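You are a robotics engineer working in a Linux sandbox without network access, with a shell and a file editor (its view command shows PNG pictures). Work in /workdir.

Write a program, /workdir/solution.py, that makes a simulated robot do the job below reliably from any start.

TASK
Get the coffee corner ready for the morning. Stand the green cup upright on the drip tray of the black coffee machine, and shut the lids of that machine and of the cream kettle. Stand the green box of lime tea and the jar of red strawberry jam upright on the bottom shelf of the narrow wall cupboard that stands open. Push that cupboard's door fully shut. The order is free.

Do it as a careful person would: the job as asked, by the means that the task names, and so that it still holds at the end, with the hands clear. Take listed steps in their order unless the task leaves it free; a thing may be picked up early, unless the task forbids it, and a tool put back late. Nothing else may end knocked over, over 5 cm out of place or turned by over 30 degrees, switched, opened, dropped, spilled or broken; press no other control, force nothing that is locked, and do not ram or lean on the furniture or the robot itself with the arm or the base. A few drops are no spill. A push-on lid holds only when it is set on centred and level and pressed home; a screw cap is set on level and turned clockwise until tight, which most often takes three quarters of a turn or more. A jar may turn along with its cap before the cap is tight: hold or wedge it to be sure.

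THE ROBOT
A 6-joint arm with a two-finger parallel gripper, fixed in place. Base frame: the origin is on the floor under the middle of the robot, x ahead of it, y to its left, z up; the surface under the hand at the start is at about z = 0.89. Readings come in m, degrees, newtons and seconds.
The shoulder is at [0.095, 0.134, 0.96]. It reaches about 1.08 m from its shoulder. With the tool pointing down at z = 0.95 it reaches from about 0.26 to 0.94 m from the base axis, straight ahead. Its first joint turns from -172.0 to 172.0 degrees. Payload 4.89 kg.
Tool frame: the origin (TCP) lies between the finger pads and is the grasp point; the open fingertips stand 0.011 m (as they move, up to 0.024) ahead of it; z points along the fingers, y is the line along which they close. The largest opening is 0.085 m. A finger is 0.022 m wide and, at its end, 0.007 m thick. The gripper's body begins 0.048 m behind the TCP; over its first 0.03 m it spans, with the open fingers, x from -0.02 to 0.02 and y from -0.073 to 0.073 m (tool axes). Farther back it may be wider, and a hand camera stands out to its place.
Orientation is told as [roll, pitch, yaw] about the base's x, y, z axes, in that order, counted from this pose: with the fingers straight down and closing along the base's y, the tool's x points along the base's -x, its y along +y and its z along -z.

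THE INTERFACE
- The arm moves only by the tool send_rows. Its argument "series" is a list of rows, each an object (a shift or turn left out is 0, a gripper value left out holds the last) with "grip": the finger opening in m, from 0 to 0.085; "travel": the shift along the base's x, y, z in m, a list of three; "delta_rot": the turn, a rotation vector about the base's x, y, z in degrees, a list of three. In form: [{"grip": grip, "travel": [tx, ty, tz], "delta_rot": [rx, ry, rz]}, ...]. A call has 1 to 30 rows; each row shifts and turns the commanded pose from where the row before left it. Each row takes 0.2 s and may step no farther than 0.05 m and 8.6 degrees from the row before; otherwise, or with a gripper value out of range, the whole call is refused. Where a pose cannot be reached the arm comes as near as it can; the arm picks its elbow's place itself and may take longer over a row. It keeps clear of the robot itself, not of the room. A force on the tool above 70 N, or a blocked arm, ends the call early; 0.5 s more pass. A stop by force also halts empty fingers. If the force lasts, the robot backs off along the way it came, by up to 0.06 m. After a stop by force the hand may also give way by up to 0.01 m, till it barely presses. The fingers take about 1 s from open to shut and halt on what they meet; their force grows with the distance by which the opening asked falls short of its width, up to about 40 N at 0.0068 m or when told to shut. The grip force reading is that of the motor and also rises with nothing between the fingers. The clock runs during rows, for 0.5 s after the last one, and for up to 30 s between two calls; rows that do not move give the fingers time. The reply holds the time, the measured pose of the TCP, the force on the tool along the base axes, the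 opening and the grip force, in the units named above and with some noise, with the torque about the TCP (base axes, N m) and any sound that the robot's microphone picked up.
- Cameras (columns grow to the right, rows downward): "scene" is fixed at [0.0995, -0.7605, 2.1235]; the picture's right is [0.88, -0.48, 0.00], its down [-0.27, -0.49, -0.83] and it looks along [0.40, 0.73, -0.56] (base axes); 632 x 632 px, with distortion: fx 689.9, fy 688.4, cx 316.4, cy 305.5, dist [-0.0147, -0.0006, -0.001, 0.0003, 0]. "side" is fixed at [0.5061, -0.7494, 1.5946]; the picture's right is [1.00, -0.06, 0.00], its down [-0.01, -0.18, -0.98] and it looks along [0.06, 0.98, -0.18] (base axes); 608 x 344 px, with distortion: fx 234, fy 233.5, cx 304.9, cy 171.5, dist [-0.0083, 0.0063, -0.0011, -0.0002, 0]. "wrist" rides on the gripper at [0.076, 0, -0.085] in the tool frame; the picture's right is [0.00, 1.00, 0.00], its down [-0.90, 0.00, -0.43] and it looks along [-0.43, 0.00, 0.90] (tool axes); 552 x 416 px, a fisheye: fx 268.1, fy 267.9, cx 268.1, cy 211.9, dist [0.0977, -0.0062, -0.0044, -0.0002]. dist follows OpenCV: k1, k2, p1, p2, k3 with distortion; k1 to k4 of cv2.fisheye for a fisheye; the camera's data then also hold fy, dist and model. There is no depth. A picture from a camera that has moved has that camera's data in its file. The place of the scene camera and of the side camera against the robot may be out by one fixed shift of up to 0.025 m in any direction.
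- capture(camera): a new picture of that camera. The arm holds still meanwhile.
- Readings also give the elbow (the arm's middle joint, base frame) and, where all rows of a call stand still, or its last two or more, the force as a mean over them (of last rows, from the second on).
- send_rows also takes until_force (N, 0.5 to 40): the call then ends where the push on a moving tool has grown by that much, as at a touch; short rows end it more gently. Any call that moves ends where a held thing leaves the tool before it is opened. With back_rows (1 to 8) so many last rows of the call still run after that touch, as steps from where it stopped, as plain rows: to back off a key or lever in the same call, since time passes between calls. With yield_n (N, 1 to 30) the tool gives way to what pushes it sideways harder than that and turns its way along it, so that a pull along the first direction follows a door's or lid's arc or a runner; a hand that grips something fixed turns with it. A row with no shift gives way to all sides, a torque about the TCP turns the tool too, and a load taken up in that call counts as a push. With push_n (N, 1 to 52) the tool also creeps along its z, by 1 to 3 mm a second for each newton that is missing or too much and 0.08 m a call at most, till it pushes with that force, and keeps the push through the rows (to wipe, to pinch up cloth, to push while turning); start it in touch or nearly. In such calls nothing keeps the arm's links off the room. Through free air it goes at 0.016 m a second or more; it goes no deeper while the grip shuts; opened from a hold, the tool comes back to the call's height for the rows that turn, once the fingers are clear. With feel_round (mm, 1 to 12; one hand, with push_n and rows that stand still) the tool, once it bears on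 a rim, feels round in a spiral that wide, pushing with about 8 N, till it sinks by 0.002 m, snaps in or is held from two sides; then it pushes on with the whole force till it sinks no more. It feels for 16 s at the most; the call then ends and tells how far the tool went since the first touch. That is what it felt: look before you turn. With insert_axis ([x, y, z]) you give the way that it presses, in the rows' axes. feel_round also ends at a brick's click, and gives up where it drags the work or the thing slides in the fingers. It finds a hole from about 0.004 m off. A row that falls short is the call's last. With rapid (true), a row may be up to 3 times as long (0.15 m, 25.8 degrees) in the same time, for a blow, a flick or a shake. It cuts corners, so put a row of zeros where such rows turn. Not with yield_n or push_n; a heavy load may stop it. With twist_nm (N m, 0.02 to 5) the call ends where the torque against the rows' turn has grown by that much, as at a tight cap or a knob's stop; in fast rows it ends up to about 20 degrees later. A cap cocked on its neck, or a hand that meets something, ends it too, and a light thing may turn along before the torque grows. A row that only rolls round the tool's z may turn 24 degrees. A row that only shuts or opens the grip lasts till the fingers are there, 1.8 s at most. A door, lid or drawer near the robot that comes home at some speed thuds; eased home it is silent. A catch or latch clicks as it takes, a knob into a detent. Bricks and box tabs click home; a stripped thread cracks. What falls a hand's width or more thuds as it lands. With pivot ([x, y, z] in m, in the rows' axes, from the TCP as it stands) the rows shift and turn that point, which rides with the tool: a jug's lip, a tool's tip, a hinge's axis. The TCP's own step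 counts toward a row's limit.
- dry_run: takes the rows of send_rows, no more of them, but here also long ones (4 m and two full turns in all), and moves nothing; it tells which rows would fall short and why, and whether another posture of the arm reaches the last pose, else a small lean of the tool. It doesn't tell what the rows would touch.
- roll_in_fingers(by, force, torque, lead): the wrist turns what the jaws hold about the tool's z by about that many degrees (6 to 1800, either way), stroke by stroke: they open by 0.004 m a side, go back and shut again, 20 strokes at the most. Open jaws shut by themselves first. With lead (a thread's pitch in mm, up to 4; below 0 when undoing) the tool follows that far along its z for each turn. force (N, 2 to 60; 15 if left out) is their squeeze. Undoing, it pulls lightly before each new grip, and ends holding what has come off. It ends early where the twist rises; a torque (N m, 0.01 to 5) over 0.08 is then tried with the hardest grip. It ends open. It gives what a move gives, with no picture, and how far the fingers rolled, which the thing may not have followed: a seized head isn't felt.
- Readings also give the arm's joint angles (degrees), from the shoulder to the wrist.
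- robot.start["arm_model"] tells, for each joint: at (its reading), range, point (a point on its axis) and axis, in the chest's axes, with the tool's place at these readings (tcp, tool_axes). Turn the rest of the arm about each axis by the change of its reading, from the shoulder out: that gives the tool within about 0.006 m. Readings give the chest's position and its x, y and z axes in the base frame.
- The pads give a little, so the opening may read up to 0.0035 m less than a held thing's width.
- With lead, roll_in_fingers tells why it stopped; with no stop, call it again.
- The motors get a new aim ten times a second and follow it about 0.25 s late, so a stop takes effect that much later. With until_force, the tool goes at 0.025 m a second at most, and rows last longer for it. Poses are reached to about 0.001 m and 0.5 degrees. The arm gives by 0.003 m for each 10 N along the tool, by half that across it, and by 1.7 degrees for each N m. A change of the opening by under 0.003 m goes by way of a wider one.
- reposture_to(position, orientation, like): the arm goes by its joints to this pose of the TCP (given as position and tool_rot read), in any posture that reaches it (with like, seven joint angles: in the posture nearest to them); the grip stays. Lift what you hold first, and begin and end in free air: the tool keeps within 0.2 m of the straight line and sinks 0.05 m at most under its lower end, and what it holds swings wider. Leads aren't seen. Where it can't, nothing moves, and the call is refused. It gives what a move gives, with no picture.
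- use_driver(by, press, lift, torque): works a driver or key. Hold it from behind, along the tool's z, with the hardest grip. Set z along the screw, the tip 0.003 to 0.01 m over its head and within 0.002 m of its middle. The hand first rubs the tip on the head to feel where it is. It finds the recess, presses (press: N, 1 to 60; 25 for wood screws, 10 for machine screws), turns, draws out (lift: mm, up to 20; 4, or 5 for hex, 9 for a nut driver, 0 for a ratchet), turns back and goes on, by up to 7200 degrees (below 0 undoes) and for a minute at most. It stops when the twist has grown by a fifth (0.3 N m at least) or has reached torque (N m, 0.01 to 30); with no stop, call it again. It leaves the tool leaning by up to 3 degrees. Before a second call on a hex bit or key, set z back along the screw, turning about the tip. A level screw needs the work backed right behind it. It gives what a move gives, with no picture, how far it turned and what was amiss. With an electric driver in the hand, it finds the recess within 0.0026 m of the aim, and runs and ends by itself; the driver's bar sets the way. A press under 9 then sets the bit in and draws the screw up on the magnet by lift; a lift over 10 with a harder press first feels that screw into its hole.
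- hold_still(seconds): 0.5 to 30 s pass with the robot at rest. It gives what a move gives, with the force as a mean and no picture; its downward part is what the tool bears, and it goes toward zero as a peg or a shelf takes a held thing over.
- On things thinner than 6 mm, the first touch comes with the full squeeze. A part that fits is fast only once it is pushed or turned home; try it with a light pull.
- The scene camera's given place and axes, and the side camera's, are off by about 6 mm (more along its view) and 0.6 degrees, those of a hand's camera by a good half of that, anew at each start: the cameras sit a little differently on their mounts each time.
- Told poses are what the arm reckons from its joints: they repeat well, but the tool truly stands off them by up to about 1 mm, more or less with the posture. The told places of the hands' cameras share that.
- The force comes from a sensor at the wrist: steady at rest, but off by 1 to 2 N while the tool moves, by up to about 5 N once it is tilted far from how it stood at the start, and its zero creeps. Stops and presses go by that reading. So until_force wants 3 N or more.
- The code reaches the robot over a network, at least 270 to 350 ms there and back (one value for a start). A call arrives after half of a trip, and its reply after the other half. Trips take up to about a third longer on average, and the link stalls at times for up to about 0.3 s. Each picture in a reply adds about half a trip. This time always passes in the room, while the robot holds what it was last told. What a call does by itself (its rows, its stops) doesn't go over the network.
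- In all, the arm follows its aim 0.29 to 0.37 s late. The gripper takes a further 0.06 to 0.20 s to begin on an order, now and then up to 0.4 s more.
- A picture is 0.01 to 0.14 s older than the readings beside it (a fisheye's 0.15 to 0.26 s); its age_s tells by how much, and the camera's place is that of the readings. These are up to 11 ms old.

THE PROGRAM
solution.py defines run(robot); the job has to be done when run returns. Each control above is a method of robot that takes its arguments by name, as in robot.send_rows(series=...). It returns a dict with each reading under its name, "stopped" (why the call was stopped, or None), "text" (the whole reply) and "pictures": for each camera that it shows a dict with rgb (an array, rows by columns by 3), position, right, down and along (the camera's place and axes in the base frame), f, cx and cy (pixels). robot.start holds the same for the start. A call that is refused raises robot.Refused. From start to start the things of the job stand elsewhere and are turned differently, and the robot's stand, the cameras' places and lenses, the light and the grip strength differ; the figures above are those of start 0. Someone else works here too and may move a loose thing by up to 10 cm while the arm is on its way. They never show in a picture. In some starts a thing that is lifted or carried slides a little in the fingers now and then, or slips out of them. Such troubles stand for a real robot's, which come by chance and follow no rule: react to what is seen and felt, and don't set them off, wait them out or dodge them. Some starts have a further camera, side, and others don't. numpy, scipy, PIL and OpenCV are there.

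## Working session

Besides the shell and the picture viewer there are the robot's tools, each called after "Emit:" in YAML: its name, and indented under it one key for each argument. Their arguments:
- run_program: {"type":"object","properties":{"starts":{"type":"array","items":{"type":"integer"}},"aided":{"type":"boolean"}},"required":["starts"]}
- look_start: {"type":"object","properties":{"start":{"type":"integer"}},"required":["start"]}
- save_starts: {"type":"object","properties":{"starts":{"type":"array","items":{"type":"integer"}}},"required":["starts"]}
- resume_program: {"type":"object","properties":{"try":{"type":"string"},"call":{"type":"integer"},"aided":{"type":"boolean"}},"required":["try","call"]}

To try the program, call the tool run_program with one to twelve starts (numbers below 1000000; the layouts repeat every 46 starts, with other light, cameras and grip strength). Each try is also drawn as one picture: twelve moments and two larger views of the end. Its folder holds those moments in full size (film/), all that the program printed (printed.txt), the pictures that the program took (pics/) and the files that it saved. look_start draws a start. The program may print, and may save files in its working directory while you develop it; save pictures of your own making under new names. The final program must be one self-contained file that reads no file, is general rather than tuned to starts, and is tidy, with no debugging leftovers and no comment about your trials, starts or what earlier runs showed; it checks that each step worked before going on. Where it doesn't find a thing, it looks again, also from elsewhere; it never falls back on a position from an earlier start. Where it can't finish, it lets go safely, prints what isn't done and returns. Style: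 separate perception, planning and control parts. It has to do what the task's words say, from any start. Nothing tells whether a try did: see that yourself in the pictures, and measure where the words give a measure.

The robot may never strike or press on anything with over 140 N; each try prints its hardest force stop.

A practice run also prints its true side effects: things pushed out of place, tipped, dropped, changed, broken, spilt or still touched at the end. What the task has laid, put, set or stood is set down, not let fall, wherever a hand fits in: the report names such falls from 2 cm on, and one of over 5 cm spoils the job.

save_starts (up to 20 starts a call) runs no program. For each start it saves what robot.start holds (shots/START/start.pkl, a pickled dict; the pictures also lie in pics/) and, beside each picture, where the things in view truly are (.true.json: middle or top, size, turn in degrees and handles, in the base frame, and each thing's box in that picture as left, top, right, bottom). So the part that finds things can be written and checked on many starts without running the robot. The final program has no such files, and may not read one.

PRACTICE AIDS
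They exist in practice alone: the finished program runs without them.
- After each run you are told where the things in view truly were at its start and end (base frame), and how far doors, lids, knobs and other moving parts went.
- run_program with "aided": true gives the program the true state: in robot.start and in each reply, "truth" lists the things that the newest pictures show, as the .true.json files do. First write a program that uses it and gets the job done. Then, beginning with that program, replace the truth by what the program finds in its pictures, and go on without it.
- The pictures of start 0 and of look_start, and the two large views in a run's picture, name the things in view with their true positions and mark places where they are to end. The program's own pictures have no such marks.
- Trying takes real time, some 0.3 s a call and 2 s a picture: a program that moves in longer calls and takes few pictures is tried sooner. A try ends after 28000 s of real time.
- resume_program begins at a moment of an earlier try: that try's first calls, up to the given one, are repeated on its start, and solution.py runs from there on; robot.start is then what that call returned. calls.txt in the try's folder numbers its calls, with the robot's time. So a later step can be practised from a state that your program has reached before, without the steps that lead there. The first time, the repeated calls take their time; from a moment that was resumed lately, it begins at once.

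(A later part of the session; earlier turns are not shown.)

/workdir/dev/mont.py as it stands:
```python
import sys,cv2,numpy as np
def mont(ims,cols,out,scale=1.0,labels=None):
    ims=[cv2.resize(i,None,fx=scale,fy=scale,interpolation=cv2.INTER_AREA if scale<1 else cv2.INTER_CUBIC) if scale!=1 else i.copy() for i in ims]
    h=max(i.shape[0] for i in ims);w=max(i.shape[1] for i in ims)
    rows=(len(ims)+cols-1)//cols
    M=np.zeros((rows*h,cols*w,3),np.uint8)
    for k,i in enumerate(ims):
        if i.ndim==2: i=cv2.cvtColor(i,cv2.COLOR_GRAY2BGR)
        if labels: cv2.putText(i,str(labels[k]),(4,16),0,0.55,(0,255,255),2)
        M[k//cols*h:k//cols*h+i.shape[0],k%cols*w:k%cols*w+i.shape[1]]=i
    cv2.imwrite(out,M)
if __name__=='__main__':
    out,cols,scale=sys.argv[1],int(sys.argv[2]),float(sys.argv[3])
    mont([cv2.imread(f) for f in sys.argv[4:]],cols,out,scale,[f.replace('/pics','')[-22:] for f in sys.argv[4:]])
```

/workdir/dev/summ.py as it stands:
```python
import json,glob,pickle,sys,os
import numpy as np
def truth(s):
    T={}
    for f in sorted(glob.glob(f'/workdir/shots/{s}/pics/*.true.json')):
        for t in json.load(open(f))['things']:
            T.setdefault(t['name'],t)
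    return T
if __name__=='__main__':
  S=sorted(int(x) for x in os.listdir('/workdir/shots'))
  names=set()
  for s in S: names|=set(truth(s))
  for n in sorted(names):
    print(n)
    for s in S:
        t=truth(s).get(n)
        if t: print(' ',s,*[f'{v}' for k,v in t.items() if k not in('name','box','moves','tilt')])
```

```bash
cd /workdir; cat src/d_plan.py
```

```text
# ======================================================================================
# Planning
# ======================================================================================

OPEN = 0.085
SHOULDER = np.array([0.06, 0.0, 0.96])
UPPER_ARM, FOREARM, WRIST_OFFSET, WRIST_LINK, HAND_LENGTH = 0.425, 0.392, 0.134, 0.1, 0.242
JOINT_RANGE = np.array([(-165, 165), (-60, 100), (6, 166), (-64, 271), (12, 168), (-172, 172)])
ROOM_PER_DEGREE = np.array([2, 2, 1, 3, 3, 2]) / 1000    # a joint's distance from its limit, as a clearance
STAND = [block((-0.14, 0.17), (-0.23, 0.13), (0, 0.8)), post(0.06, 0, 0.075, (0, 1.03)),
         post(-0.08, -0.2, 0.06, (0, 1.6)), post(-0.05, -0.21, 0.11, (1.5, 1.66))]
LEAST_ROOM, FAIR_ROOM, AMPLE_ROOM = 0.004, 0.011, 0.022
POSE_SCALE = np.array([1, 1, 1, 0.004, 0.004])      # metres that a unit of each pose part counts


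def solve_arm(poses):
    """Joint angles for the poses (elbow up), the slack that the joints have left, and
    spheres round the upper arm, the forearm and the wrist as (centres, radius)."""
    axes = tool_axes(poses)
    fingers = axes[..., 2]
    centre = poses[:, :3] - HAND_LENGTH * fingers - SHOULDER
    spread = norm(centre[:, :2])
    q1 = np.arctan2(centre[:, 1], centre[:, 0]) - np.arcsin(np.minimum(WRIST_OFFSET / spread, 1))
    out = np.c_[np.cos(q1), np.sin(q1), 0 * q1]
    side = np.cross(Z, out)
    q5 = np.arccos(np.clip(dot(fingers, side), -1, 1))
    dip = np.arctan2(-dot(fingers, out), -fingers[:, 2])
    link = out * np.cos(dip)[:, None] - Z * np.sin(dip)[:, None]
    wrist = centre - WRIST_LINK * link - WRIST_OFFSET * side
    q3 = np.arccos(np.clip((dot(wrist, wrist) - UPPER_ARM ** 2 - FOREARM ** 2) / (2 * UPPER_ARM * FOREARM), -1, 1))
    q2 = np.arctan2(dot(wrist, out), wrist[:, 2]) - np.arctan2(FOREARM * np.sin(q3), UPPER_ARM + FOREARM * np.cos(q3))
    q6 = np.arctan2(dot(axes[..., 0], np.cross(link, fingers)), -dot(axes[..., 0], link))
    joints = np.degrees(np.c_[q1, q2, q3, q2 + q3 - dip, q5, q6])
    middle = JOINT_RANGE.mean(1)
    joints = wrap(joints - middle) + middle
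    slack = (ROOM_PER_DEGREE * np.minimum(joints - JOINT_RANGE[:, 0], JOINT_RANGE[:, 1] - joints)).min(1)
    slack = np.minimum(slack, spread - WRIST_OFFSET - 0.03)

    def row(a, b, count):
        return SHOULDER + np.linspace(a, b, count, axis=1)

    elbow = UPPER_ARM * (out * np.sin(q2)[:, None] + Z * np.cos(q2)[:, None])
    knee = wrist + WRIST_OFFSET * side
    upper = np.hstack([row(0.45 * elbow + 0.138 * side, elbow + 0.138 * side, 4), row(elbow, elbow + 0.07 * side, 2)])
    fore = row(elbow + 0.007 * side, wrist + 0.007 * side, 9)
    joint = np.hstack([row(wrist - 0.01 * side, knee, 4), row(knee - 0.018 * link, knee + 0.05 * link, 2)])
    return joints, slack, [(upper, 0.066), (fore, 0.048), (joint, 0.044)]


def finger_advance(opening):
    """How far the fingertips move ahead as the jaws close to this opening."""
    return 0.013 * (1 - (min(opening, OPEN) / OPEN) ** 2.3)


def hand_spheres(opening):
    """Rows of (x, y, z, radius) in the tool frame that cover the hand; the first eight are the fingers."""
    y, z = opening / 2, finger_advance(opening)
    paired = [(0, y + 0.004, z + 0.002, 0.011), (0, y + 0.005, z - 0.01, 0.011), (0, y + 0.006, z - 0.023, 0.012),
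              (0, y + 0.018, z - 0.042, 0.016), (0, y / 2 + 0.037, -0.064, 0.016), (0, y / 4 + 0.045, -0.086, 0.016),
              (0, 0.026, -0.076, 0.021), (-0.04, 0.008, -0.089, 0.017), (-0.04, 0.008, -0.11, 0.017)]
    single = [(0, 0, -0.068, 0.023), (0.081, 0, -0.098, 0.02), (0.052, 0, -0.113, 0.012)]
    single += [(0, 0, depth, 0.041) for depth in np.linspace(-0.115, -0.26, 6)]
    return np.array([(x, s * y, z, r) for x, y, z, r in paired for s in (-1, 1)] + single)


def between(a, b, step=0.012):
    return np.linspace(a, b, int(norm((b - a) * POSE_SCALE) / step) + 2)


def along(corners, step=0.012):
    return np.vstack([between(a, b, step) for a, b in zip(corners, corners[1:])])


def unwound(pose):
    """The same pose, with the heading counted so that the last joint need not cross its gap."""
    first_joint = solve_arm(pose[None])[0][0, 0]
    return np.r_[pose[:3], first_joint + wrap(pose[3] - first_joint), pose[4]]


class Space:
    """The room as the arm meets it with a certain opening and load (points in the tool frame)."""

    def __init__(self, solids, opening=OPEN, load=np.zeros((0, 3))):
        self.solids = solids + STAND
        self.hand = np.vstack([hand_spheres(opening), np.c_[load, np.zeros(len(load))]])

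    def hand_points(self, poses):
        return poses[:, None, :3] + self.hand[:, :3] @ tool_axes(poses).transpose(0, 2, 1)

    def room(self, poses):
        """For each pose the least clearance, or the joints' slack where that is less."""
        shape, poses = np.shape(poses)[:-1], np.reshape(poses, (-1, 5))
        _, room, links = solve_arm(poses)
        hand = self.hand_points(poses)
        outer = self.hand[:, 2] > -0.13
        for centres, radius in links[:2]:
            gaps = norm(hand[:, outer, None] - centres[:, None]) - self.hand[outer, 3, None] - radius
            room = np.minimum(room, gaps.min((1, 2)))
        points = np.hstack([hand] + [centres for centres, _ in links])
        radii = np.concatenate([self.hand[:, 3]] + [np.full(c.shape[1], r) for c, r in links])
        for solid in self.solids:
            live = room > -0.03
            room[live] = np.minimum(room[live], (solid.distance(points[live]) - radii).min(1))
        return room.reshape(shape)

    def route(self, start, goal):
        """Corner poses of a free way, found by two growing trees and then straightened."""
        ends = np.array([unwound(start), unwound(goal)])
        end_room = self.room(ends) - 0.003

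        def free(a, b):
            poses = between(a, b)
            if np.abs(np.diff(solve_arm(poses)[0], axis=0)).max() > 15:
                return False
            wanted = (end_room + 0.12 * norm((poses[:, None] - ends) * POSE_SCALE)).min(1)
            return np.all(self.room(poses) >= np.minimum(wanted, AMPLE_ROOM))

        if free(*ends):
            return list(ends)
        random = np.random.default_rng(0)
        pitch_play = 25 if np.all(self.hand[:, 3] > 0) else 0
        low = ends.min(0) - (0.2, 0.2, 0.2, 40, pitch_play)
        high = ends.max(0) + (0.2, 0.2, 0.2, 40, pitch_play)
        samples = random.uniform(low, high, (1500, 5))
        samples = samples[self.room(samples) > AMPLE_ROOM]
        samples = samples[np.argsort(norm((samples[:, None] - ends) * POSE_SCALE).sum(1))][:250]
        trees = [[[ends[0]]], [[ends[1]]]]
        for sample in samples:
            reached = []
            for tree in trees:
                nearest = sorted(tree, key=lambda way: norm((way[-1] - sample) * POSE_SCALE))[:3]
                way = next((way for way in [tree[0]] + nearest if free(way[-1], sample)), None)
                if way is not None:
                    tree.append(way + [sample])
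                    reached.append(way)
            if len(reached) == 2:
                return self._straighten(reached[0] + [sample] + reached[1][::-1], free)
        raise Failed("no free way for the arm")

    @staticmethod
    def _straighten(way, free):
        for share in (1, 0.5, 0.5, 0.25, 0.25, 1):
            for i in range(len(way) - 2, 0, -1):
                line = between(way[i - 1], way[i + 1])
                foot = line[np.argmin(norm((line - way[i]) * POSE_SCALE))]
                corner = way[i] + share * (foot - way[i])
                if free(way[i - 1], corner) and free(corner, way[i + 1]):
                    way[i:i + 1] = [] if share == 1 else [corner]
        return way


# ---- Picking and placing -------------------------------------------------------------

STAND_OFF, LIFT, HOVER = 0.075, 0.03, 0.013
SIDE_PITCHES = {BOX: (18, 21, 24, 27, 30), JAR: (21, 23, 25, 27, 30), CUP: (30, 35, 40, 45)}
STEEP_PITCHES = (90, 70, 55)


@dataclass
class Spot:
    """A place for a thing's foot, and how far before it the thing is lined up on the level."""
    point: np.ndarray
    headings: np.ndarray
    run_in: float
    bonus: float = 0.0


@dataclass
class Transfer:
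    kind: Kind
    grasp: np.ndarray
    spot: Spot
    heading: float
    room: float


def grasp_width(kind, hold):
    """The width between the jaws of a thing whose frame in the tool frame is `hold`."""
    return 2 * kind.body.rounding if kind.round else 2 * kind.body.half[np.argmax(np.abs(hold.axes[1]))]


def standing_grasp(kind, frame, heading, pitch):
    """Jaws on the flanks, as deep as the palm allows."""
    cos, sin = np.cos(np.radians(pitch)), np.sin(np.radians(pitch))
    if kind.round:
        short, height = 0.004 * cos, kind.height - (0.029 if kind is JAR else 0.022)
    else:
        short, height = 0.018 * cos, kind.height - 0.024 - 0.016 * cos ** 2
    return shifted(np.r_[frame.origin, heading, pitch], up=height, away=short + 0.004 * sin * cos)


def standing_grasps(kind, frame, pitches):
    headings = np.arange(0, 360, 10) if kind.round else frame.yaw + np.array([0, 180])
    return [standing_grasp(kind, frame, heading, pitch) for heading, pitch in grid(headings, pitches)]


def lying_grasps(kind, frame):
    """Grasps from which a quarter turn about the jaws' line stands the thing up."""
    top = frame.axes[:, 2]
    heading = np.degrees(np.arctan2(top[1], top[0]))
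    point = frame((0, 0, kind.height - 0.03))
    point[2] += 0.003 if kind.round else 0.012
    return [np.r_[point, heading, pitch] for pitch in (125, 135, 145)]


def set_down_pose(hold, point, heading):
    """The pose that stands the held thing upright on a point."""
    up = hold.axes[:, 2]
    return pose_with(hold.origin, point, heading, np.degrees(np.arctan2(-up[2], -up[0])))


def way_in(final, spot):
    """Line-up pose and hovering pose before a set-down."""
    return [shifted(final, up=HOVER + (0.006 if spot.run_in else 0.025), away=spot.run_in), shifted(final, up=HOVER)]


def way_out(final, spot):
    if spot.run_in:
        return [final, shifted(final, up=0.012, away=0.05), shifted(final, up=0.02, away=spot.run_in)]
    return [final, shifted(final, back=STAND_OFF / 2), shifted(final, back=STAND_OFF)]


def grasp_rooms(scene, kind, grasps):
    space = Space(scene.solids(without=kind) + placed(kind.handle, scene.things[kind]))
    ways = [[shifted(grasp, back=back) for back in np.linspace(0, STAND_OFF, 4)] + [shifted(grasp, up=LIFT)]
            for grasp in grasps]
    return space.room(np.array(ways)).min(1)


def best_set_down(scene, kind, hold, spots):
    """The spot and heading that leave the most room."""
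    solids = scene.solids(without=kind)
    options = [(spot, heading, set_down_pose(hold, spot.point, heading)) for spot in spots for heading in spot.headings]
    loaded = Space(solids, grasp_width(kind, hold), hold(kind.hull[kind.hull[:, 2] > 0]))
    rooms = np.minimum(
        loaded.room(np.array([np.linspace(*way_in(final, spot), 4) for spot, _, final in options])).min(1),
        Space(solids).room(np.array([way_out(final, spot) for spot, _, final in options])).min(1))
    best = np.argmax(np.minimum(rooms, AMPLE_ROOM) + 0.01 * rooms + [spot.bonus for spot, _, _ in options])
    return options[best][0], options[best][1], rooms[best]


def grasp_merits(grasps, rooms):
    """Room counts up to a point; beyond it, grasps that point away from the robot are better."""
    grasps = np.array(grasps)
    bearing = np.degrees(np.arctan2(grasps[:, 1], grasps[:, 0]))
    return np.minimum(rooms, AMPLE_ROOM) - 3e-5 * np.abs(wrap(grasps[:, 3] - bearing))


def best_transfer(scene, kind, grasps, spots):
    """The grasp and set-down whose tighter end has the most room, or None."""
    best, best_merit, set_downs = None, -np.inf, {}
    rooms = grasp_rooms(scene, kind, grasps)
    merits = grasp_merits(grasps, rooms)
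    for i in [i for i in np.argsort(-merits) if rooms[i] >= LEAST_ROOM][:30]:
        hold = tool_frame(grasps[i]).inverse() @ scene.things[kind]
        key = i if kind.handle else grasps[i][4]
        if key not in set_downs:
            set_downs[key] = best_set_down(scene, kind, hold, spots)
        spot, heading, room = set_downs[key]
        merit = min(room, rooms[i], AMPLE_ROOM) + 0.3 * (merits[i] + min(room, AMPLE_ROOM))
        if room >= LEAST_ROOM and merit > best_merit:
            best, best_merit = Transfer(kind, grasps[i], spot, heading, min(room, rooms[i])), merit
    return best


def is_home(scene, kind):
    """Whether the thing stands upright where the job wants it."""
    frame = scene.things.get(kind)
    if frame is None or frame.tilt > 8:
        return False
    if kind is CUP:
        return norm(scene.brewer.local(frame.origin) - (0, 0, TRAY_Z)) < 0.018
    x, y, z = scene.kitchen.local(frame(kind.hull)).T
    return abs(z.min() - SHELF_Z) < 0.01 and y.min() > 0.03 and -0.39 < x.min() and x.max() < 0


def home_spots(scene, kind):
    if kind is CUP:
        return [Spot(scene.brewer((0, 0, TRAY_Z)), scene.brewer.yaw + np.arange(10, 140, 10), 0.11)]
    first = not any(is_home(scene, other) for other in (BOX, JAR) if other is not kind)
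    xs = (-0.175, -0.16, -0.145) if first else (-0.295, -0.285, -0.27, -0.25, -0.2, -0.15, -0.11)
    depth = 0.055 + kind.body.half[0]
    headings = scene.kitchen.yaw + np.arange(55, 105, 7)
    return [Spot(scene.kitchen((x, depth, SHELF_Z)), headings, 0.145, 0.2 * (x - xs[0]) * first) for x in xs]


def plan_home(scene, kind):
    frame = scene.things[kind]
    if frame.tilt > 20:
        return None
    return best_transfer(scene, kind, standing_grasps(kind, frame, SIDE_PITCHES[kind]), home_spots(scene, kind))


def plan_restand(scene, kind):
    """A move to another place and turn on the counter, from where the thing can be taken home."""
    frame = scene.things[kind]
    grasps = lying_grasps(kind, frame) if frame.tilt > 20 else standing_grasps(kind, frame, STEEP_PITCHES)
    rooms = grasp_rooms(scene, kind, grasps)
    order = [i for i in np.argsort(-grasp_merits(grasps, rooms)) if rooms[i] >= LEAST_ROOM][:8]
    if not order:
        return None
    turns = {BOX: np.arange(0, 180, 15), CUP: np.arange(0, 360, 30), JAR: [0]}[kind]
    others = scene.solids(without=kind)[1:]
    targets = [scene.kitchen @ Frame.level(x, y, COUNTER_Z, yaw)
               for x, y, yaw in grid(np.arange(-0.52, -0.05, 0.05), (-0.19, -0.14, -0.09), turns)]
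    targets = [t for t in targets if min(solid.distance(t(kind.hull)).min() for solid in others) > 0.025]
    targets.sort(key=lambda t: norm(t.origin - frame.origin) + 0.0005 * abs(wrap(t.yaw - frame.yaw)))
    best = None
    for target in targets:
        options = []
        for i in order:
            hold = tool_frame(grasps[i]).inverse() @ frame
            twist = (tool_frame(set_down_pose(hold, target.origin, 0)) @ hold).yaw
            alike = {BOX: [0, 180], CUP: [0], JAR: np.arange(0, 360, 30)}[kind]
            spot = Spot(target.origin, target.yaw - twist + np.array(alike), 0)
            _, heading, room = best_set_down(scene, kind, hold, [spot])
            options.append(Transfer(kind, grasps[i], spot, heading, min(room, rooms[i])))
            if room >= AMPLE_ROOM:
                break
        move = max(options, key=lambda option: option.room)
        onward = move.room > (best.room if best else LEAST_ROOM) and plan_home(scene.with_thing(kind, target), kind)
        if onward and (best is None or onward.room > best.room):
            best = replace(move, room=min(move.room, onward.room))
            if best.room >= min(FAIR_ROOM + 0.002, rooms[order[0]]):
                break
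    return best


def plan_next_move(scene, kinds):
    """The next transfer for these things: straight home where there is fair room for that."""
    direct = [plan for plan in (plan_home(scene, kind) for kind in kinds) if plan]
    fair = [plan for plan in direct if plan.room >= FAIR_ROOM]
    if fair:
        return fair[0]
    best = max(direct, key=lambda plan: plan.room, default=None)
    for kind in kinds:
        plan = plan_restand(scene, kind)
        if plan and (best is None or plan.room > best.room + 0.003):
            return plan
    return best


# ---- Shutting flaps ------------------------------------------------------------------

@dataclass
class Stroke:
    """How the fingers shut a flap: their opening, how far they reach in to it, and for the open
    and the shut end the fingertips' spot in its frame and the headings and pitches to try."""
    opening: float
    reach_in: float
    spots: tuple
    headings: tuple
    pitches: tuple


STROKES = {
    BREWER_LID: Stroke(0.0, 0.045, ((0.15, 0.03, 0), (0.125, 0.03, 0)), ((70, 80, 90),) * 2, ((18, 22, 26), (45, 55))),
    KETTLE_LID: Stroke(0.05, 0.04, ((0.07, 0.01, 0),) * 2, ((82, 90), (90,)), ((35, 45), (50, 60))),
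    DOOR: Stroke(0.0, 0.07, ((0.28, 0, 0.026),) * 2, (range(10, 61, 10), range(60, 101, 10)),
                 ((-60, -55, -50), (-45, -35))),
}
PRESS_GAP = 0.008


def plan_stroke(scene, flap):
    """Poses from a stand-off, round the flap's arc, to just short of its being shut."""
    stroke = STROKES[flap]
    options = grid(stroke.headings[0], stroke.pitches[0], stroke.headings[1], stroke.pitches[1])
    options[:, ::2] += getattr(scene, flap.owner).yaw
    space = Space(scene.solids(without=flap), stroke.opening)
    tip = (0.011 + finger_advance(stroke.opening)) * Z

    def bearing_on(angle, gap):
        """Poses whose fingers stand off the flap by the gap, and the room that they leave."""
        share = np.clip(angle / (flap.widest - 5), 0, 1)
        frame = scene.flap_frame(flap, angle)
        spot = frame(np.array([share, 1 - share]) @ stroke.spots)
        poses = np.array([pose_with(tip, spot, *(share * o[:2] + (1 - share) * o[2:])) for o in options])
        for _ in range(8):
            gaps = np.min([s.distance(space.hand_points(poses)) for s in placed(flap.solids, frame)], 0) - space.hand[:, 3]
            poses[:, :3] += np.outer(gap - gaps[:, :8].min(1), frame.axes[:, 1])
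        flap_room = Space(placed(flap.solids, frame), stroke.opening).room(poses) - gap + 2 * AMPLE_ROOM
        return poses, np.minimum(space.room(poses), np.where(flap_room > 2 * AMPLE_ROOM - 0.003, flap_room, 0))

    angle = scene.angles[flap]
    steps = [bearing_on(angle, 0.016)] + [bearing_on(a, PRESS_GAP) for a in np.linspace(angle, 0, 2 + int(abs(angle) / 6))]
    stand_offs = np.array([shifted(pose, back=stroke.reach_in) for pose in steps[0][0]])
    steps.insert(0, (stand_offs, space.room(stand_offs)))
    ways, rooms = np.stack([poses for poses, _ in steps], 1), np.min([room for _, room in steps], 0)
    travel = np.array([np.abs(np.diff(solve_arm(way)[0], axis=0)).sum() for way in ways])
    best = np.argmax(np.minimum(rooms, AMPLE_ROOM + 0.008) - 1e-5 * travel)
    if rooms[best] < LEAST_ROOM:
        raise Failed(f"no room to push the {flap.name}")
    return ways[best]
```

```bash
cd /workdir; cat src/e_control.py dev/aided1.py dev/common.py
```

```text
# ======================================================================================
# Control
# ======================================================================================

FREE_STEP, LOADED_STEP, GENTLE_STEP, FEELING_STEP = 0.04, 0.026, 0.012, 0.004   # travel per row
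ROWS_PER_RUN, SETTLE_ROWS = 23, 2
TOOL_AT_ZERO = np.diag([-1.0, 1.0, -1.0])


class Arm:
    """Turns ways of poses into rows and keeps the latest readings."""

    def __init__(self, robot):
        self.robot, self.reading = robot, robot.start

    @property
    def frame(self):
        rotation = Rotation.from_euler("xyz", self.reading["tool_rot"], degrees=True)
        return Frame(self.reading["position"], rotation.as_matrix() @ TOOL_AT_ZERO)

    @property
    def pose(self):
        x, y, z = self.frame.axes.T
        return np.r_[self.frame.origin, np.degrees([np.arctan2(-y[0], y[1]), np.arctan2(-z[2], -x[2])])]

    @property
    def opening(self):
        return self.reading["opening"]

    def _send(self, rows, **options):
        self.reading = self.robot.send_rows(series=rows, **options)
        return self.reading["stopped"]

    def grip(self, opening):
        return self._send([{"grip": float(np.clip(opening, 0, OPEN))}] * 2)

    def force(self):
        """The mean force on the tool at rest."""
        self.reading = self.robot.hold_still(seconds=0.5)
        return np.array(self.reading["wrist_force"])

    def glide(self, poses, step, until_force=None):
        """Moves through the poses with a soft start and end. Returns why it stopped early, or None."""
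        corners = np.vstack([self.pose, poses])
        corners[0] = unwound(corners[0])
        corners[1:, 3] += unwound(corners[1])[3] - corners[1, 3]
        way = along(corners, 0.003)
        steps = np.abs(np.diff(way, axis=0))
        turn_step = min(7.0, 300 * step)
        rows = np.max([norm(steps[:, :3]) / step, norm(steps[:, 3:]) / turn_step,
                       np.abs(wrap(np.diff(solve_arm(way)[0], axis=0))).max(1) / (1.4 * turn_step)], 0)
        clock = np.r_[0, np.cumsum(rows)]
        marks = np.linspace(0, clock[-1], int(clock[-1] / ROWS_PER_RUN) + 2)
        for begin, end in zip(marks, marks[1:]):
            speeds = np.convolve(np.ones(int(end - begin) + 1), np.ones(4 if step > GENTLE_STEP else 2))
            ticks = begin + (end - begin) * np.cumsum(speeds) / speeds.sum()
            targets = np.array([np.interp(ticks, clock, column) for column in way.T]).T
            stopped = self._run([tool_frame(pose) for pose in targets], until_force)
            if stopped:
                return stopped
        return None

    def _run(self, frames, until_force):
        rows, last = [], self.frame
        for frame in frames + frames[-1:] * SETTLE_ROWS:
            rotation = Rotation.from_matrix(frame.axes @ last.axes.T).as_rotvec(degrees=True)
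            rows.append({"travel": (frame.origin - last.origin).tolist(), "delta_rot": rotation.tolist()})
            last = frame
        stopped = self._send(rows, **({"until_force": until_force} if until_force else {}))
        return stopped or ("fell short" if norm(self.frame.origin - last.origin) > 0.012 else None)

    def travel(self, corners, step):
        """Moves from corner to corner of a route, halting at each."""
        for corner in corners[1:]:
            stopped = self.glide([corner], step)
            if stopped:
                return stopped
        return None


import time
SURVEY=[(-0.45,-0.12,1.20,85,85),(-0.17,-0.15,1.15,25,85),(-0.27,-0.15,1.22,85,45),(-0.45,-0.12,1.22,35,45),(-0.26,-0.13,1.60,70,20)]
NAMES={CUP:'coffee cup',JAR:'jam jar',BOX:'lime tea box',BREWER_LID:'coffee brewer lid',KETTLE_LID:'kettle lid',DOOR:'narrow wall cupboard door'}
class Spy:
    def __init__(s,r): s.r=r;s.start=r.start;s.Refused=r.Refused;s.n=0
    def __getattr__(s,name):
        def call(**kw):
            r=getattr(s.r,name)(**kw);s.n+=1
            if name!='capture':
                extra=[l for l in r['text'].split('\n') if l.split(':')[0] not in ('clock','position','tool_rot','wrist_force','moment','opening','grip_force','joint angles','elbow','chest position','chest axes',"joints allow a turn about the tool's z of")]
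                print(f"  #{s.n} {r['clock']} {len(kw.get('series',[]))}r uf={kw.get('until_force')} p={r['position']} F={r['wrist_force']} o={r['opening']} g={r['grip_force']} {r['stopped'] or ''} {extra or ''}")
            return r
        return call
def run(robot):
    np.set_printoptions(precision=4,suppress=True,linewidth=200)
    robot=Spy(robot);arm=Arm(robot)
    tr=robot.start['truth'];print(str(tr)[:200])
    things=lambda t:{x['name']:x for x in (t['things'] if isinstance(t,dict) else t)}
    T=things(tr)
    K=Frame.level(*T['narrow wall cupboard door']['pivot'][:2],0,T['coffee brewer cup tray']['yaw']+6)
    sc=Scene(K,K@Frame.level(-0.301,0.023,0,-6),K@Frame.level(-0.106,0.087,0,-10)@Frame((0,0.05,0)),{BREWER_LID:75,KETTLE_LID:75,DOOR:90})
    def look(tag,cam='wrist'):
        r=robot.capture(camera=cam);T=things(r['truth'])
        for k in KINDS:
            if NAMES[k] in T:
                t=T[NAMES[k]];f=Frame.level(*t['centre'][:2],t['foot_top_z'][0],t['yaw'])
                if k in sc.things and norm(f.origin-sc.things[k].origin)>0.002: print('MOVED',k.name,f.origin-sc.things[k].origin,wrap(f.yaw-sc.things[k].yaw),t['tilt'])
                sc.things[k]=f
        for f in FLAPS:
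            if NAMES[f] in T: sc.angles[f]=T[NAMES[f]]['now']
        print('look',tag,robot.n,list(sc.angles.values()))
    def go(p,step=FREE_STEP,space=None):
        s=arm.travel((space or Space(sc.solids(),arm.opening)).route(arm.pose,p),step);print('err',arm.pose[:3]-p[:3],wrap(arm.pose[3:]-p[3:]));return s
    kp=lambda v:np.r_[K(v[:3]),K.yaw+v[3],v[4]]
    for v in SURVEY: go(kp(v));look('survey')
    for n in range(8):
        kinds=[k for k in KINDS if not is_home(sc,k)]
        if not kinds:break
        p=plan_next_move(sc,kinds)
        if p is None: print('NO PLAN');break
        k=p.kind;print('PLAN',k.name,p.grasp,p.spot.point,p.heading,p.room)
        f0=sc.things[k]
        go(shifted(p.grasp,back=STAND_OFF));look('pre')
        if norm(sc.things[k].origin-f0.origin)>0.003: continue
        arm.glide([p.grasp],GENTLE_STEP,6);arm.grip(0)
        hold=arm.frame.inverse()@sc.things[k];look('gripped')
        if arm.glide([shifted(p.grasp,up=LIFT)],GENTLE_STEP): look('lost');look('lost','scene');arm.grip(OPEN);continue
        fin=set_down_pose(hold,p.spot.point,p.heading);a,b=way_in(fin,p.spot)
        if go(a,LOADED_STEP,Space(sc.solids(without=k),arm.opening,hold(k.hull))): look('lost');look('lost','scene');arm.grip(OPEN);continue
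        sc.things[k]=arm.frame@hold;look('held');hold=arm.frame.inverse()@sc.things[k]
        fin=set_down_pose(hold,p.spot.point,p.heading);a,b=way_in(fin,p.spot)
        arm.glide([a,b],GENTLE_STEP,8);arm.force()
        arm.glide([shifted(fin,up=-0.008)],0.002,3.5);print('touch',arm.pose[:3]-fin[:3]);arm.force()
        sc.things[k]=arm.frame@hold
        arm.grip(OPEN);arm.glide(way_out(arm.pose,p.spot)[1:],GENTLE_STEP);look('placed')
    for f in FLAPS:
        print('FLAP',f.name);w=plan_stroke(sc,f)
        go(w[0]);arm.grip(STROKES[f].opening);look('flap0')
        arm.glide(w[1:3],GENTLE_STEP,8)
        for part in np.array_split(w[3:],4): arm.glide(part,GENTLE_STEP,20);look('flap')
        n=sc.flap_frame(f,0).axes[:,1]
        arm.glide([w[-1]-np.r_[0.025*n,0,0]],0.002,10);print('press',(arm.pose[:3]-w[-1,:3])@n);arm.force();look('pressed')
        arm.glide([w[-1]+np.r_[0.02*n,0,0]],GENTLE_STEP);arm.glide([shifted(arm.pose,back=0.05)],GENTLE_STEP);arm.grip(OPEN);look('after')
    go(kp(SURVEY[4]));look('end');go(kp(SURVEY[2]));look('end');go(kp(SURVEY[3]));look('end');look('end','scene')
import sys,os,json,glob,time,pickle
sys.path.insert(0,'/workdir/dev')
from summ import truth
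from mont import mont
src=''.join(open(f).read() for f in sorted(glob.glob('/workdir/src/*.py')))
open('/workdir/dev/_all.py','w').write(src)
from _all import *
import _all
np.set_printoptions(precision=3,suppress=True,linewidth=200)
NAMES={CUP:'coffee cup',JAR:'jam jar',BOX:'lime tea box'}
def true_scene(s):
    T=truth(s%46)
    a=T['coffee brewer cup tray']['yaw']+6
    K=Frame.level(*T['narrow wall cupboard door']['pivot'][:2],0,a)
    sc=Scene(K,K@Frame.level(-0.301,0.023,0,-6),K@Frame.level(-0.106,0.087,0,-10)@Frame((0,0.05,0)),{BREWER_LID:75,KETTLE_LID:75,DOOR:90})
    for k,n in NAMES.items():
        sc.things[k]=Frame.level(*T[n]['centre'][:2],COUNTER_Z,T[n]['yaw'])
    return sc
```

```bash
cd /workdir; ls runs/004_start2; grep -n "MOVED\|lost\|PLAN\|touch\|press" runs/004_start*/printed.txt
```

```text
calls.txt
film
film.png
pics
printed.txt
solution.py
runs/004_start1/printed.txt:19:PLAN tea box [ 0.6478 -0.0905  0.9726 32.     24.    ] [0.7906 0.2207 1.497 ] 16.999999999999993 0.022853138700517278
runs/004_start1/printed.txt:35:touch [ 0.0001  0.0001 -0.0003]
runs/004_start1/printed.txt:40:PLAN jam jar [  0.5795   0.0666   0.955  330.      30.    ] [0.6987 0.3056 1.497 ] 37.99999999999999 0.023851942293460566
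runs/004_start1/printed.txt:55:touch [-0.0003 -0.0001  0.0007]
runs/004_start1/printed.txt:60:PLAN cup [  0.4299   0.3489   0.946  100.      35.    ] [0.6294 0.2801 0.912 ] 58.99999999999999 0.01844565255744989
runs/004_start1/printed.txt:66:MOVED cup [-0.016  0.003  0.   ] 10.0 0
runs/004_start1/printed.txt:72:MOVED cup [-0.0106  0.0112 -0.0073] 10.058141479852821 3
runs/004_start1/printed.txt:77:touch [ 0.     -0.0002 -0.0024]
runs/004_start1/printed.txt:81:MOVED cup [-0.0007 -0.0017  0.0024] -0.9355161694113008 0
runs/004_start1/printed.txt:100:press -0.006806601717798121
runs/004_start1/printed.txt:102:look pressed 78 [-0.0, 75.0, 90.0]
runs/004_start1/printed.txt:122:press -0.014626210483720703
runs/004_start1/printed.txt:124:look pressed 97 [-0.0, -0.0, 90.0]
runs/004_start1/printed.txt:147:press -0.007387334604044774
runs/004_start1/printed.txt:149:look pressed 119 [-0.0, -0.0, -0.0]
runs/004_start2/printed.txt:17:PLAN jam jar [ 0.5321 -0.0613  0.955  40.     21.    ] [0.7871 0.1462 1.497 ] 23.999999999999993 0.02359107836513968
runs/004_start2/printed.txt:28:MOVED jam jar [ 0.0011  0.001  -0.0015] 2.8538870008290473 1
runs/004_start2/printed.txt:33:touch [-0.0006 -0.0002 -0.0005]
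runs/004_start2/printed.txt:38:PLAN cup [  0.4106   0.0485   0.946  240.      35.    ] [0.6294 0.2091 0.912 ] 18.999999999999993 0.016588780498971403
runs/004_start2/printed.txt:45:MOVED cup [-0.013  0.003  0.   ] -6.0 0
runs/004_start2/printed.txt:51:MOVED cup [ 0.0072 -0.0097 -0.0005] -6.70983669044287 0
runs/004_start2/printed.txt:56:touch [0.0003 0.0002 0.0008]
runs/004_start2/printed.txt:61:PLAN tea box [  0.708  -0.05    0.986 -94.     90.   ] [ 0.7129 -0.0341  0.89  ] -45.00000000000001 0.022043037036341515
runs/004_start2/printed.txt:75:touch [-0.0002  0.0004  0.0004]
runs/004_start2/printed.txt:80:PLAN tea box [  0.7003  -0.0217   0.9733 -44.      27.    ] [0.7023 0.2381 1.497 ] 44.99999999999999 0.0229868332194927
runs/004_start2/printed.txt:96:touch [-0.0001 -0.0001  0.001 ]
runs/004_start2/printed.txt:117:press -0.006106601717797976
runs/004_start2/printed.txt:119:look pressed 91 [-0.0, 75.0, 90.0]
runs/004_start2/printed.txt:139:press -0.014126210483720758
runs/004_start2/printed.txt:141:look pressed 110 [-0.0, -0.0, 90.0]
runs/004_start2/printed.txt:161:press -0.006709641400043524
runs/004_start2/printed.txt:163:look pressed 129 [-0.0, -0.0, -0.0]
runs/004_start3/printed.txt:21:PLAN tea box [ 0.495   0.2951  0.9733 16.     27.    ] [0.423 0.665 1.497] 62.0 0.014371397034849565
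runs/004_start3/printed.txt:29:MOVED tea box [0.005 0.001 0.   ] 0.0 0
runs/004_start3/printed.txt:36:MOVED tea box [ 0.0018  0.0035 -0.0003] 0.3109787289179451 0
runs/004_start3/printed.txt:41:touch [-0.0003 -0.0005 -0.0003]
runs/004_start3/printed.txt:46:PLAN cup [  0.2249   0.4139   0.946  350.      35.    ] [0.297 0.593 0.912] 64.0 0.01844565255745003
runs/004_start3/printed.txt:53:MOVED cup [ 0.004 -0.015  0.   ] -10.0 0
runs/004_start3/printed.txt:58:MOVED cup [ 0.0163 -0.0014 -0.001 ] -9.39182430345869 0
runs/004_start3/printed.txt:63:touch [-0.0001 -0.0004 -0.0002]
runs/004_start3/printed.txt:68:PLAN jam jar [ 0.442   0.4507  0.955  40.     30.    ] [0.303 0.66  1.497] 90.0 0.010500000000000079
runs/004_start3/printed.txt:72:MOVED jam jar [0.028 0.085 0.   ] -3.0 0
runs/004_start3/printed.txt:74:PLAN jam jar [ 0.4714  0.5345  0.955  60.     30.    ] [0.303 0.66  1.497] 90.0 0.010499999999999968
runs/004_start3/printed.txt:89:touch [ 0.0001  0.0001 -0.0006]
runs/004_start3/printed.txt:111:press -0.008206601717797966
runs/004_start3/printed.txt:113:look pressed 85 [-0.0, 75.0, 90.0]
runs/004_start3/printed.txt:133:press -0.01512621048372087
runs/004_start3/printed.txt:135:look pressed 104 [-0.0, -0.0, 90.0]
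runs/004_start3/printed.txt:155:press 0.12895890280125677
runs/004_start3/printed.txt:157:look pressed 123 [-0.0, -0.0, 32.4]
```

```bash
cd /workdir; for s in 1 2 3; do echo == $s; awk '/PLAN tea/{f=1} f{print} /look placed/{if(f) exit}' runs/004_start$s/printed.txt | cut -c1-220; done
```

```text
== 1
PLAN tea box [ 0.6478 -0.0905  0.9726 32.     24.    ] [0.7906 0.2207 1.497 ] 16.999999999999993 0.022853138700517278
  #13 33.8 22r uf=None p=[0.5898, -0.1269, 1.0034] F=[1.9, 0.2, 0.6] o=0.0852 g=0.1  ['mean force: [1.91, 0.27, 0.3]']
err [ 0.0001 -0.0001  0.0002] [-0.1405 -0.2016]
look pre 14 [75.0, 75.0, 90.0]
  #15 38.8 10r uf=6 p=[0.6485, -0.0908, 0.9722] F=[1.8, -0.3, 0.4] o=0.0852 g=0.1  ['mean force: [1.79, 0.03, 0.56]']
  #16 41.4 2r uf=None p=[0.6483, -0.091, 0.9726] F=[1.5, -0.2, 0.7] o=0.0581 g=23.0  ['mean force: [1.59, -0.12, 0.57]']
look gripped 17 [75.0, 75.0, 90.0]
  #18 44.1 6r uf=None p=[0.6476, -0.0894, 1.0024] F=[1.6, 0.2, -0.6] o=0.0576 g=22.5  ['mean force: [1.76, 0.1, -0.44]']
  #19 49.4 17r uf=None p=[0.6328, 0.0167, 1.2844] F=[2.0, 0.0, -0.1] o=0.0576 g=21.9  ['mean force: [1.82, 0.08, -0.12]']
  #20 53.7 17r uf=None p=[0.619, 0.1237, 1.5656] F=[1.6, -0.1, 0.1] o=0.0564 g=23.6  ['mean force: [1.77, 0.01, 0.17]']
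  #21 56.3 8r uf=None p=[0.635, 0.1722, 1.5987] F=[1.5, -0.2, -0.3] o=0.0559 g=22.9  ['mean force: [1.48, -0.06, -0.07]']
err [-0.0001 -0.0004  0.0001] [-0.3736  0.0997]
look held 22 [75.0, 75.0, 90.0]
  #23 64.0 16r uf=8 p=[0.7724, 0.2148, 1.5937] F=[1.7, -0.2, -0.1] o=0.0557 g=21.3  ['mean force: [1.76, 0.04, -0.05]']
  #24 65.3 0r uf=None p=[0.7724, 0.2148, 1.5937] F=[1.8, 0.0, 0.1] o=0.0557 g=22.3  ['mean force: [1.77, -0.06, -0.25]']
  #25 68.3 14r uf=3.5 p=[0.7728, 0.2147, 1.5804] F=[1.7, 0.3, 1.4] o=0.0557 g=22.1 stopped in row 11: the force on the tool changed by as much as was asked; the commanded pose now lies on the row's line, as far along as 
touch [ 0.0001  0.0001 -0.0003]
  #26 69.6 0r uf=None p=[0.7729, 0.2146, 1.5803] F=[1.5, 0.3, 1.8] o=0.0557 g=22.0  ['mean force: [1.32, 0.39, 2.0]']
  #27 71.7 2r uf=None p=[0.7729, 0.2146, 1.5803] F=[1.7, 0.2, 0.5] o=0.0852 g=0.1  ['mean force: [1.63, 0.19, 0.64]']
  #28 75.9 16r uf=None p=[0.6349, 0.1719, 1.5992] F=[1.8, -0.1, 0.5] o=0.0852 g=0.0  ['mean force: [1.71, 0.02, 0.48]']
look placed 29 [75.0, 75.0, 90.0]
== 2
PLAN tea box [  0.708  -0.05    0.986 -94.     90.   ] [ 0.7129 -0.0341  0.89  ] -45.00000000000001 0.022043037036341515
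  #44 122.5 23r uf=None p=[0.7087, -0.0497, 1.0617] F=[0.3, 0.0, 0.5] o=0.0851 g=0.0  ['mean force: [0.06, 0.11, 0.42]']
err [0.0007 0.0003 0.0007] [-0.2003 -0.1   ]
look pre 45 [75.0, 75.0, 90.0]
  #46 127.5 10r uf=6 p=[0.708, -0.0495, 0.9861] F=[0.0, 0.4, 0.5] o=0.0851 g=0.1  ['mean force: [0.2, 0.27, 0.15]']
  #47 130.0 2r uf=None p=[0.7081, -0.0496, 0.9876] F=[-0.1, 0.4, 2.6] o=0.0541 g=25.9  ['mean force: [0.13, 0.43, 1.75]', 'heard: crack']
look gripped 48 [75.0, 75.0, 90.0]
  #49 132.7 6r uf=None p=[0.7082, -0.0494, 1.014] F=[0.7, 0.9, -1.6] o=0.0541 g=25.4  ['mean force: [0.6, 0.84, -1.27]']
  #50 136.1 12r uf=None p=[0.7122, -0.0347, 1.0256] F=[-0.2, 1.2, -0.9] o=0.0541 g=25.2  ['mean force: [-0.16, 1.08, -0.94]']
err [-0.0002 -0.0007  0.    ] [-0.1002  0.2   ]
look held 51 [75.0, 75.0, 90.0]
  #52 139.1 6r uf=8 p=[0.7117, -0.0333, 1.0007] F=[0.3, 1.1, -1.0] o=0.0541 g=25.6  ['mean force: [0.19, 1.0, -0.93]']
  #53 140.4 0r uf=None p=[0.7117, -0.0333, 1.0007] F=[0.1, 0.9, -1.0] o=0.0541 g=25.0  ['mean force: [0.16, 1.13, -0.93]']
  #54 143.2 14r uf=3.5 p=[0.712, -0.0333, 0.988] F=[-0.3, 0.1, -0.1] o=0.0541 g=25.6 stopped in row 10: the force on the tool changed by as much as was asked; the commanded pose now lies on the row's line, as far along a
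touch [-0.0002  0.0004  0.0004]
  #55 144.6 0r uf=None p=[0.712, -0.0333, 0.988] F=[-0.5, 0.2, -0.5] o=0.0541 g=25.3  ['mean force: [-0.39, 0.18, -0.4]']
  #56 146.5 2r uf=None p=[0.7123, -0.0334, 0.9881] F=[-0.5, 0.6, -0.5] o=0.0848 g=0.1  ['mean force: [-0.59, 0.44, -0.37]']
  #57 149.5 10r uf=None p=[0.7121, -0.0341, 1.0625] F=[-0.5, 0.3, -0.4] o=0.0848 g=0.1  ['mean force: [-0.33, 0.14, -0.35]']
look placed 58 [75.0, 75.0, 90.0]
== 3
PLAN tea box [ 0.495   0.2951  0.9733 16.     27.    ] [0.423 0.665 1.497] 62.0 0.014371397034849565
  #15 36.5 15r uf=None p=[0.432, 0.3922, 1.227] F=[-0.6, 2.1, -4.4] o=0.0853 g=0.0  ['mean force: [-0.67, 1.88, -4.53]']
  #16 39.4 10r uf=None p=[0.4299, 0.3154, 1.0852] F=[0.3, 3.3, -4.0] o=0.0853 g=0.0  ['mean force: [0.23, 2.88, -3.91]']
  #17 41.9 8r uf=None p=[0.4311, 0.2771, 1.0074] F=[0.9, 3.9, -2.9] o=0.0853 g=0.0  ['mean force: [0.34, 3.26, -3.19]']
err [0.0003 0.0004 0.0001] [-0.2111  0.2   ]
look pre 18 [75.0, 75.0, 90.0]
  #19 46.8 10r uf=6 p=[0.4941, 0.2953, 0.9733] F=[-0.6, 2.9, -3.3] o=0.0853 g=0.1  ['mean force: [-0.29, 2.8, -3.61]']
  #20 49.3 2r uf=None p=[0.4942, 0.2958, 0.9735] F=[0.2, 2.8, -0.9] o=0.0512 g=36.6  ['mean force: [-0.02, 2.53, -2.89]', 'heard: crack']
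MOVED tea box [0.005 0.001 0.   ] 0.0 0
look gripped 21 [75.0, 75.0, 90.0]
  #22 52.0 6r uf=None p=[0.4955, 0.2947, 1.0026] F=[0.0, 3.4, -5.1] o=0.0508 g=36.7  ['mean force: [0.05, 3.42, -4.83]']
  #23 58.5 23r uf=None p=[0.4575, 0.3523, 1.4634] F=[-0.7, 2.2, -5.1] o=0.0508 g=36.7  ['mean force: [-0.49, 2.14, -5.08]']
  #24 60.7 6r uf=None p=[0.4512, 0.3528, 1.4859] F=[0.9, 2.6, -5.0] o=0.0508 g=36.5  ['mean force: [0.85, 2.38, -5.31]']
  #25 64.4 14r uf=None p=[0.3448, 0.5208, 1.5998] F=[0.2, 0.3, -4.3] o=0.0508 g=36.4  ['mean force: [0.23, 0.54, -4.12]']
err [-0.0006 -0.0005  0.0003] [-0.1329 -0.0002]
MOVED tea box [ 0.0018  0.0035 -0.0003] 0.3109787289179451 0
look held 26 [75.0, 75.0, 90.0]
  #27 72.2 16r uf=8 p=[0.4128, 0.6468, 1.5931] F=[-0.4, 0.3, -3.9] o=0.0508 g=36.9  ['mean force: [-0.44, 0.63, -4.19]']
  #28 73.6 0r uf=None p=[0.4128, 0.6467, 1.5932] F=[-0.6, 0.5, -4.0] o=0.0508 g=36.3  ['mean force: [-0.49, 0.29, -3.94]']
  #29 76.8 15r uf=3.5 p=[0.4114, 0.6454, 1.5805] F=[-0.3, 0.9, -3.5] o=0.0508 g=36.5 stopped in row 12: the force on the tool changed by as much as was asked; the commanded pose now lies on the row's line, as far along a
touch [-0.0003 -0.0005 -0.0003]
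  #30 78.2 0r uf=None p=[0.4122, 0.6456, 1.5805] F=[-0.4, 2.1, -3.8] o=0.0508 g=36.9  ['mean force: [-0.19, 1.62, -3.57]']
  #31 80.1 2r uf=None p=[0.4122, 0.6456, 1.5806] F=[-0.4, 1.7, -3.8] o=0.0848 g=0.0  ['mean force: [-0.47, 1.66, -3.88]']
  #32 84.4 16r uf=None p=[0.3436, 0.5181, 1.5998] F=[0.2, 1.0, -3.3] o=0.0848 g=0.0  ['mean force: [-0.12, 1.18, -3.23]']
look placed 33 [75.0, 75.0, 90.0]
```

```bash
cd /workdir; grep "^look" runs/004_start1/printed.txt | awk '{printf "%s:%s ", NR, $2}'; ls runs/004_start1/pics | head -20; ls runs/004_start1/pics | wc -l; sed -n 60,82p runs/004_start1/printed.txt | cut -c1-200; cat dev/mont.py dev/summ.py; cat shots/1/pics/*scene.true.json | head -c 3000
```

```text
1:survey 2:survey 3:survey 4:survey 5:survey 6:pre 7:gripped 8:held 9:placed 10:pre 11:gripped 12:held 13:placed 14:pre 15:gripped 16:held 17:placed 18:flap0 19:flap 20:flap 21:flap 22:flap 23:pressed 24:after 25:flap0 26:flap 27:flap 28:flap 29:flap 30:pressed 31:after 32:flap0 33:flap 34:flap 35:flap 36:flap 37:pressed 38:after 39:end 40:end 41:end 42:end 000_scene.json
000_scene.png
000_side.json
000_side.png
000_wrist.json
000_wrist.png
002_wrist.json
002_wrist.png
005_wrist.json
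005_wrist.png
007_wrist.json
007_wrist.png
012_wrist.json
012_wrist.png
016_wrist.json
016_wrist.png
019_wrist.json
019_wrist.png
023_wrist.json
023_wrist.png
90
PLAN cup [  0.4299   0.3489   0.946  100.      35.    ] [0.6294 0.2801 0.912 ] 58.99999999999999 0.01844565255744989
  #46 126.8 21r uf=None p=[0.4404, 0.2886, 0.9881] F=[1.2, 0.5, 0.0] o=0.0852 g=0.1  ['mean force: [1.35, 0.45, -0.47]']
err [-0.0002  0.0002 -0.0009] [-0.0638 -0.0002]
look pre 47 [75.0, 75.0, 90.0]
  #48 131.6 10r uf=6 p=[0.4297, 0.3485, 0.9465] F=[1.2, -0.2, -0.4] o=0.0852 g=0.1  ['mean force: [1.11, 0.22, -0.42]']
  #49 134.0 2r uf=None p=[0.4299, 0.3484, 0.9468] F=[0.8, 0.5, 2.8] o=0.0691 g=26.4  ['mean force: [0.97, 0.3, 1.52]']
MOVED cup [-0.016  0.003  0.   ] 10.0 0
look gripped 50 [75.0, 75.0, 90.0]
  #51 136.6 6r uf=None p=[0.4296, 0.3488, 0.9753] F=[0.8, 0.2, -3.3] o=0.0691 g=26.3  ['mean force: [0.8, 0.27, -2.98]']
  #52 139.6 8r uf=None p=[0.4811, 0.3013, 1.0003] F=[1.2, 0.7, -2.9] o=0.0691 g=26.5  ['mean force: [1.1, 0.45, -2.76]']
  #53 142.8 11r uf=None p=[0.5692, 0.1811, 0.9881] F=[1.1, 0.4, -2.5] o=0.0696 g=26.2  ['mean force: [1.36, 0.24, -2.38]']
err [-0.0003 -0.0001  0.0003] [-0.0644 -0.0987]
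MOVED cup [-0.0106  0.0112 -0.0073] 10.058141479852821 3
look held 54 [75.0, 75.0, 90.0]
  #55 149.8 14r uf=8 p=[0.6373, 0.2639, 0.9892] F=[1.5, 0.1, -2.4] o=0.0696 g=27.1  ['mean force: [1.48, 0.23, -2.39]']
  #56 151.2 0r uf=None p=[0.6374, 0.2639, 0.9892] F=[1.3, -0.1, -2.4] o=0.0696 g=26.5  ['mean force: [1.36, 0.17, -2.48]']
  #57 154.4 14r uf=3.5 p=[0.6368, 0.2639, 0.9737] F=[1.1, -0.6, -0.6] o=0.0696 g=27.1 stopped in row 12: the force on the tool changed by as much as was asked; the commanded pose now lies on the row's
touch [ 0.     -0.0002 -0.0024]
  #58 155.8 0r uf=None p=[0.6368, 0.2639, 0.9737] F=[1.1, -0.6, -0.7] o=0.0696 g=26.7  ['mean force: [1.14, -0.56, -0.62]']
  #59 157.6 2r uf=None p=[0.6362, 0.2641, 0.9737] F=[1.2, 0.1, -0.2] o=0.0852 g=0.1  ['mean force: [1.23, 0.01, -0.34]']
  #60 161.2 13r uf=None p=[0.5799, 0.1698, 0.9937] F=[1.3, 0.7, -0.1] o=0.0852 g=0.1  ['mean force: [1.38, 0.35, -0.4]']
MOVED cup [-0.0007 -0.0017  0.0024] -0.9355161694113008 0
look placed 61 [75.0, 75.0, 90.0]
import sys,cv2,numpy as np
def mont(ims,cols,out,scale=1.0,labels=None):
    ims=[cv2.resize(i,None,fx=scale,fy=scale,interpolation=cv2.INTER_AREA if scale<1 else cv2.INTER_CUBIC) if scale!=1 else i.copy() for i in ims]
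    h=max(i.shape[0] for i in ims);w=max(i.shape[1] for i in ims)
    rows=(len(ims)+cols-1)//cols
    M=np.zeros((rows*h,cols*w,3),np.uint8)
    for k,i in enumerate(ims):
        if i.ndim==2: i=cv2.cvtColor(i,cv2.COLOR_GRAY2BGR)
        if labels: cv2.putText(i,str(labels[k]),(4,16),0,0.55,(0,255,255),2)
        M[k//cols*h:k//cols*h+i.shape[0],k%cols*w:k%cols*w+i.shape[1]]=i
    cv2.imwrite(out,M)
if __name__=='__main__':
    out,cols,scale=sys.argv[1],int(sys.argv[2]),float(sys.argv[3])
    mont([cv2.imread(f) for f in sys.argv[4:]],cols,out,scale,[f.replace('/pics','')[-22:] for f in sys.argv[4:]])
import json,glob,pickle,sys,os
import numpy as np
def truth(s):
    T={}
    for f in sorted(glob.glob(f'/workdir/shots/{s}/pics/*.true.json')):
        for t in json.load(open(f))['things']:
            T.setdefault(t['name'],t)
    return T
if __name__=='__main__':
  S=sorted(int(x) for x in os.listdir('/workdir/shots'))
  names=set()
  for s in S: names|=set(truth(s))
  for n in sorted(names):
    print(n)
    for s in S:
        t=truth(s).get(n)
        if t: print(' ',s,*[f'{v}' for k,v in t.items() if k not in('name','box','moves','tilt')])
{"time_s": 0.0, "things": [{"name": "coffee brewer lid", "centre": [0.731, 0.361, 1.251], "handles": [[0.706, 0.342, 1.332]], "moves": "turns", "axis": [-0.63, 0.78, 0.0], "pivot": [0.733, 0.363, 1.175], "now": 75.0, "shut_open": [0.0, 80.0], "box": [358, 275, 405, 339]}, {"name": "kettle lid", "centre": [0.826, 0.195, 1.161], "handles": [[0.81, 0.185, 1.183]], "moves": "turns", "axis": [0.57, -0.82, 0.0], "pivot": [0.813, 0.187, 1.105], "now": 75.0, "shut_open": [0.0, 82.0], "box": [423, 341, 473, 393]}, {"name": "jam jar", "centre": [0.584, 0.064, 0.937], "size": [0.072, 0.068, 0.094], "yaw": -59.0, "tilt": 0, "foot_top_z": [0.89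, 0.984], "box": [347, 474, 383, 533]}, {"name": "narrow wall cupboard bottom shelf", "top": [0.812, 0.317, 1.497], "size": [0.36, 0.27], "yaw": -45.0}, {"name": "lime tea box", "centre": [0.663, -0.081, 0.95], "size": [0.08, 0.06, 0.12], "yaw": -148.0, "tilt": 0, "foot_top_z": [0.89, 1.01], "box": [407, 497, 465, 593]}, {"name": "coffee cup", "centre": [0.429, 0.354, 0.929], "size": [0.109, 0.07, 0.078], "yaw": 142.0, "tilt": 0, "foot_top_z": [0.89, 0.968], "handles": [[0.391, 0.384, 0.934]], "box": [248, 420, 287, 463]}, {"name": "coffee brewer cup tray", "top": [0.63, 0.28, 0.912], "size": [0.08, 0.08], "yaw": -51.0}, {"name": "narrow wall cupboard door", "centre": [0.679, -0.083, 1.828], "handles": [[0.588, -0.229, 1.581]], "moves": "turns", "axis": [0.0, 0.0, 1.0], "pivot": [0.826, 0.051, 1.481], "now": 90.0, "shut_open": [0.0, 95.0], "box": [431, -28, 536, 272]}, {"name": "coffee brewer cup button", "centre": [0.636, 0.251, 1.13], "moves": "slides", "axis": [0.78, 0.63, 0.0], "now": -0.0, "shut_open": [0.0, 0.002], "box": [357, 372, 364, 380]}, {"name": "coffee brewer power button", "centre": [0.603, 0.292, 1.13], "moves": "slides", "axis": [0.78, 0.63, 0.0], "now": -0.0, "shut_open": [0.0, 0.002]}, {"name": "coffee brewer", "centre": [0.701, 0.338, 1.031], "size": [0.159, 0.31, 0.282], "yaw": -51.0, "tilt": 0, "foot_top_z": [0.89, 1.172], "box": [323, 342, 411, 474]}]}
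```

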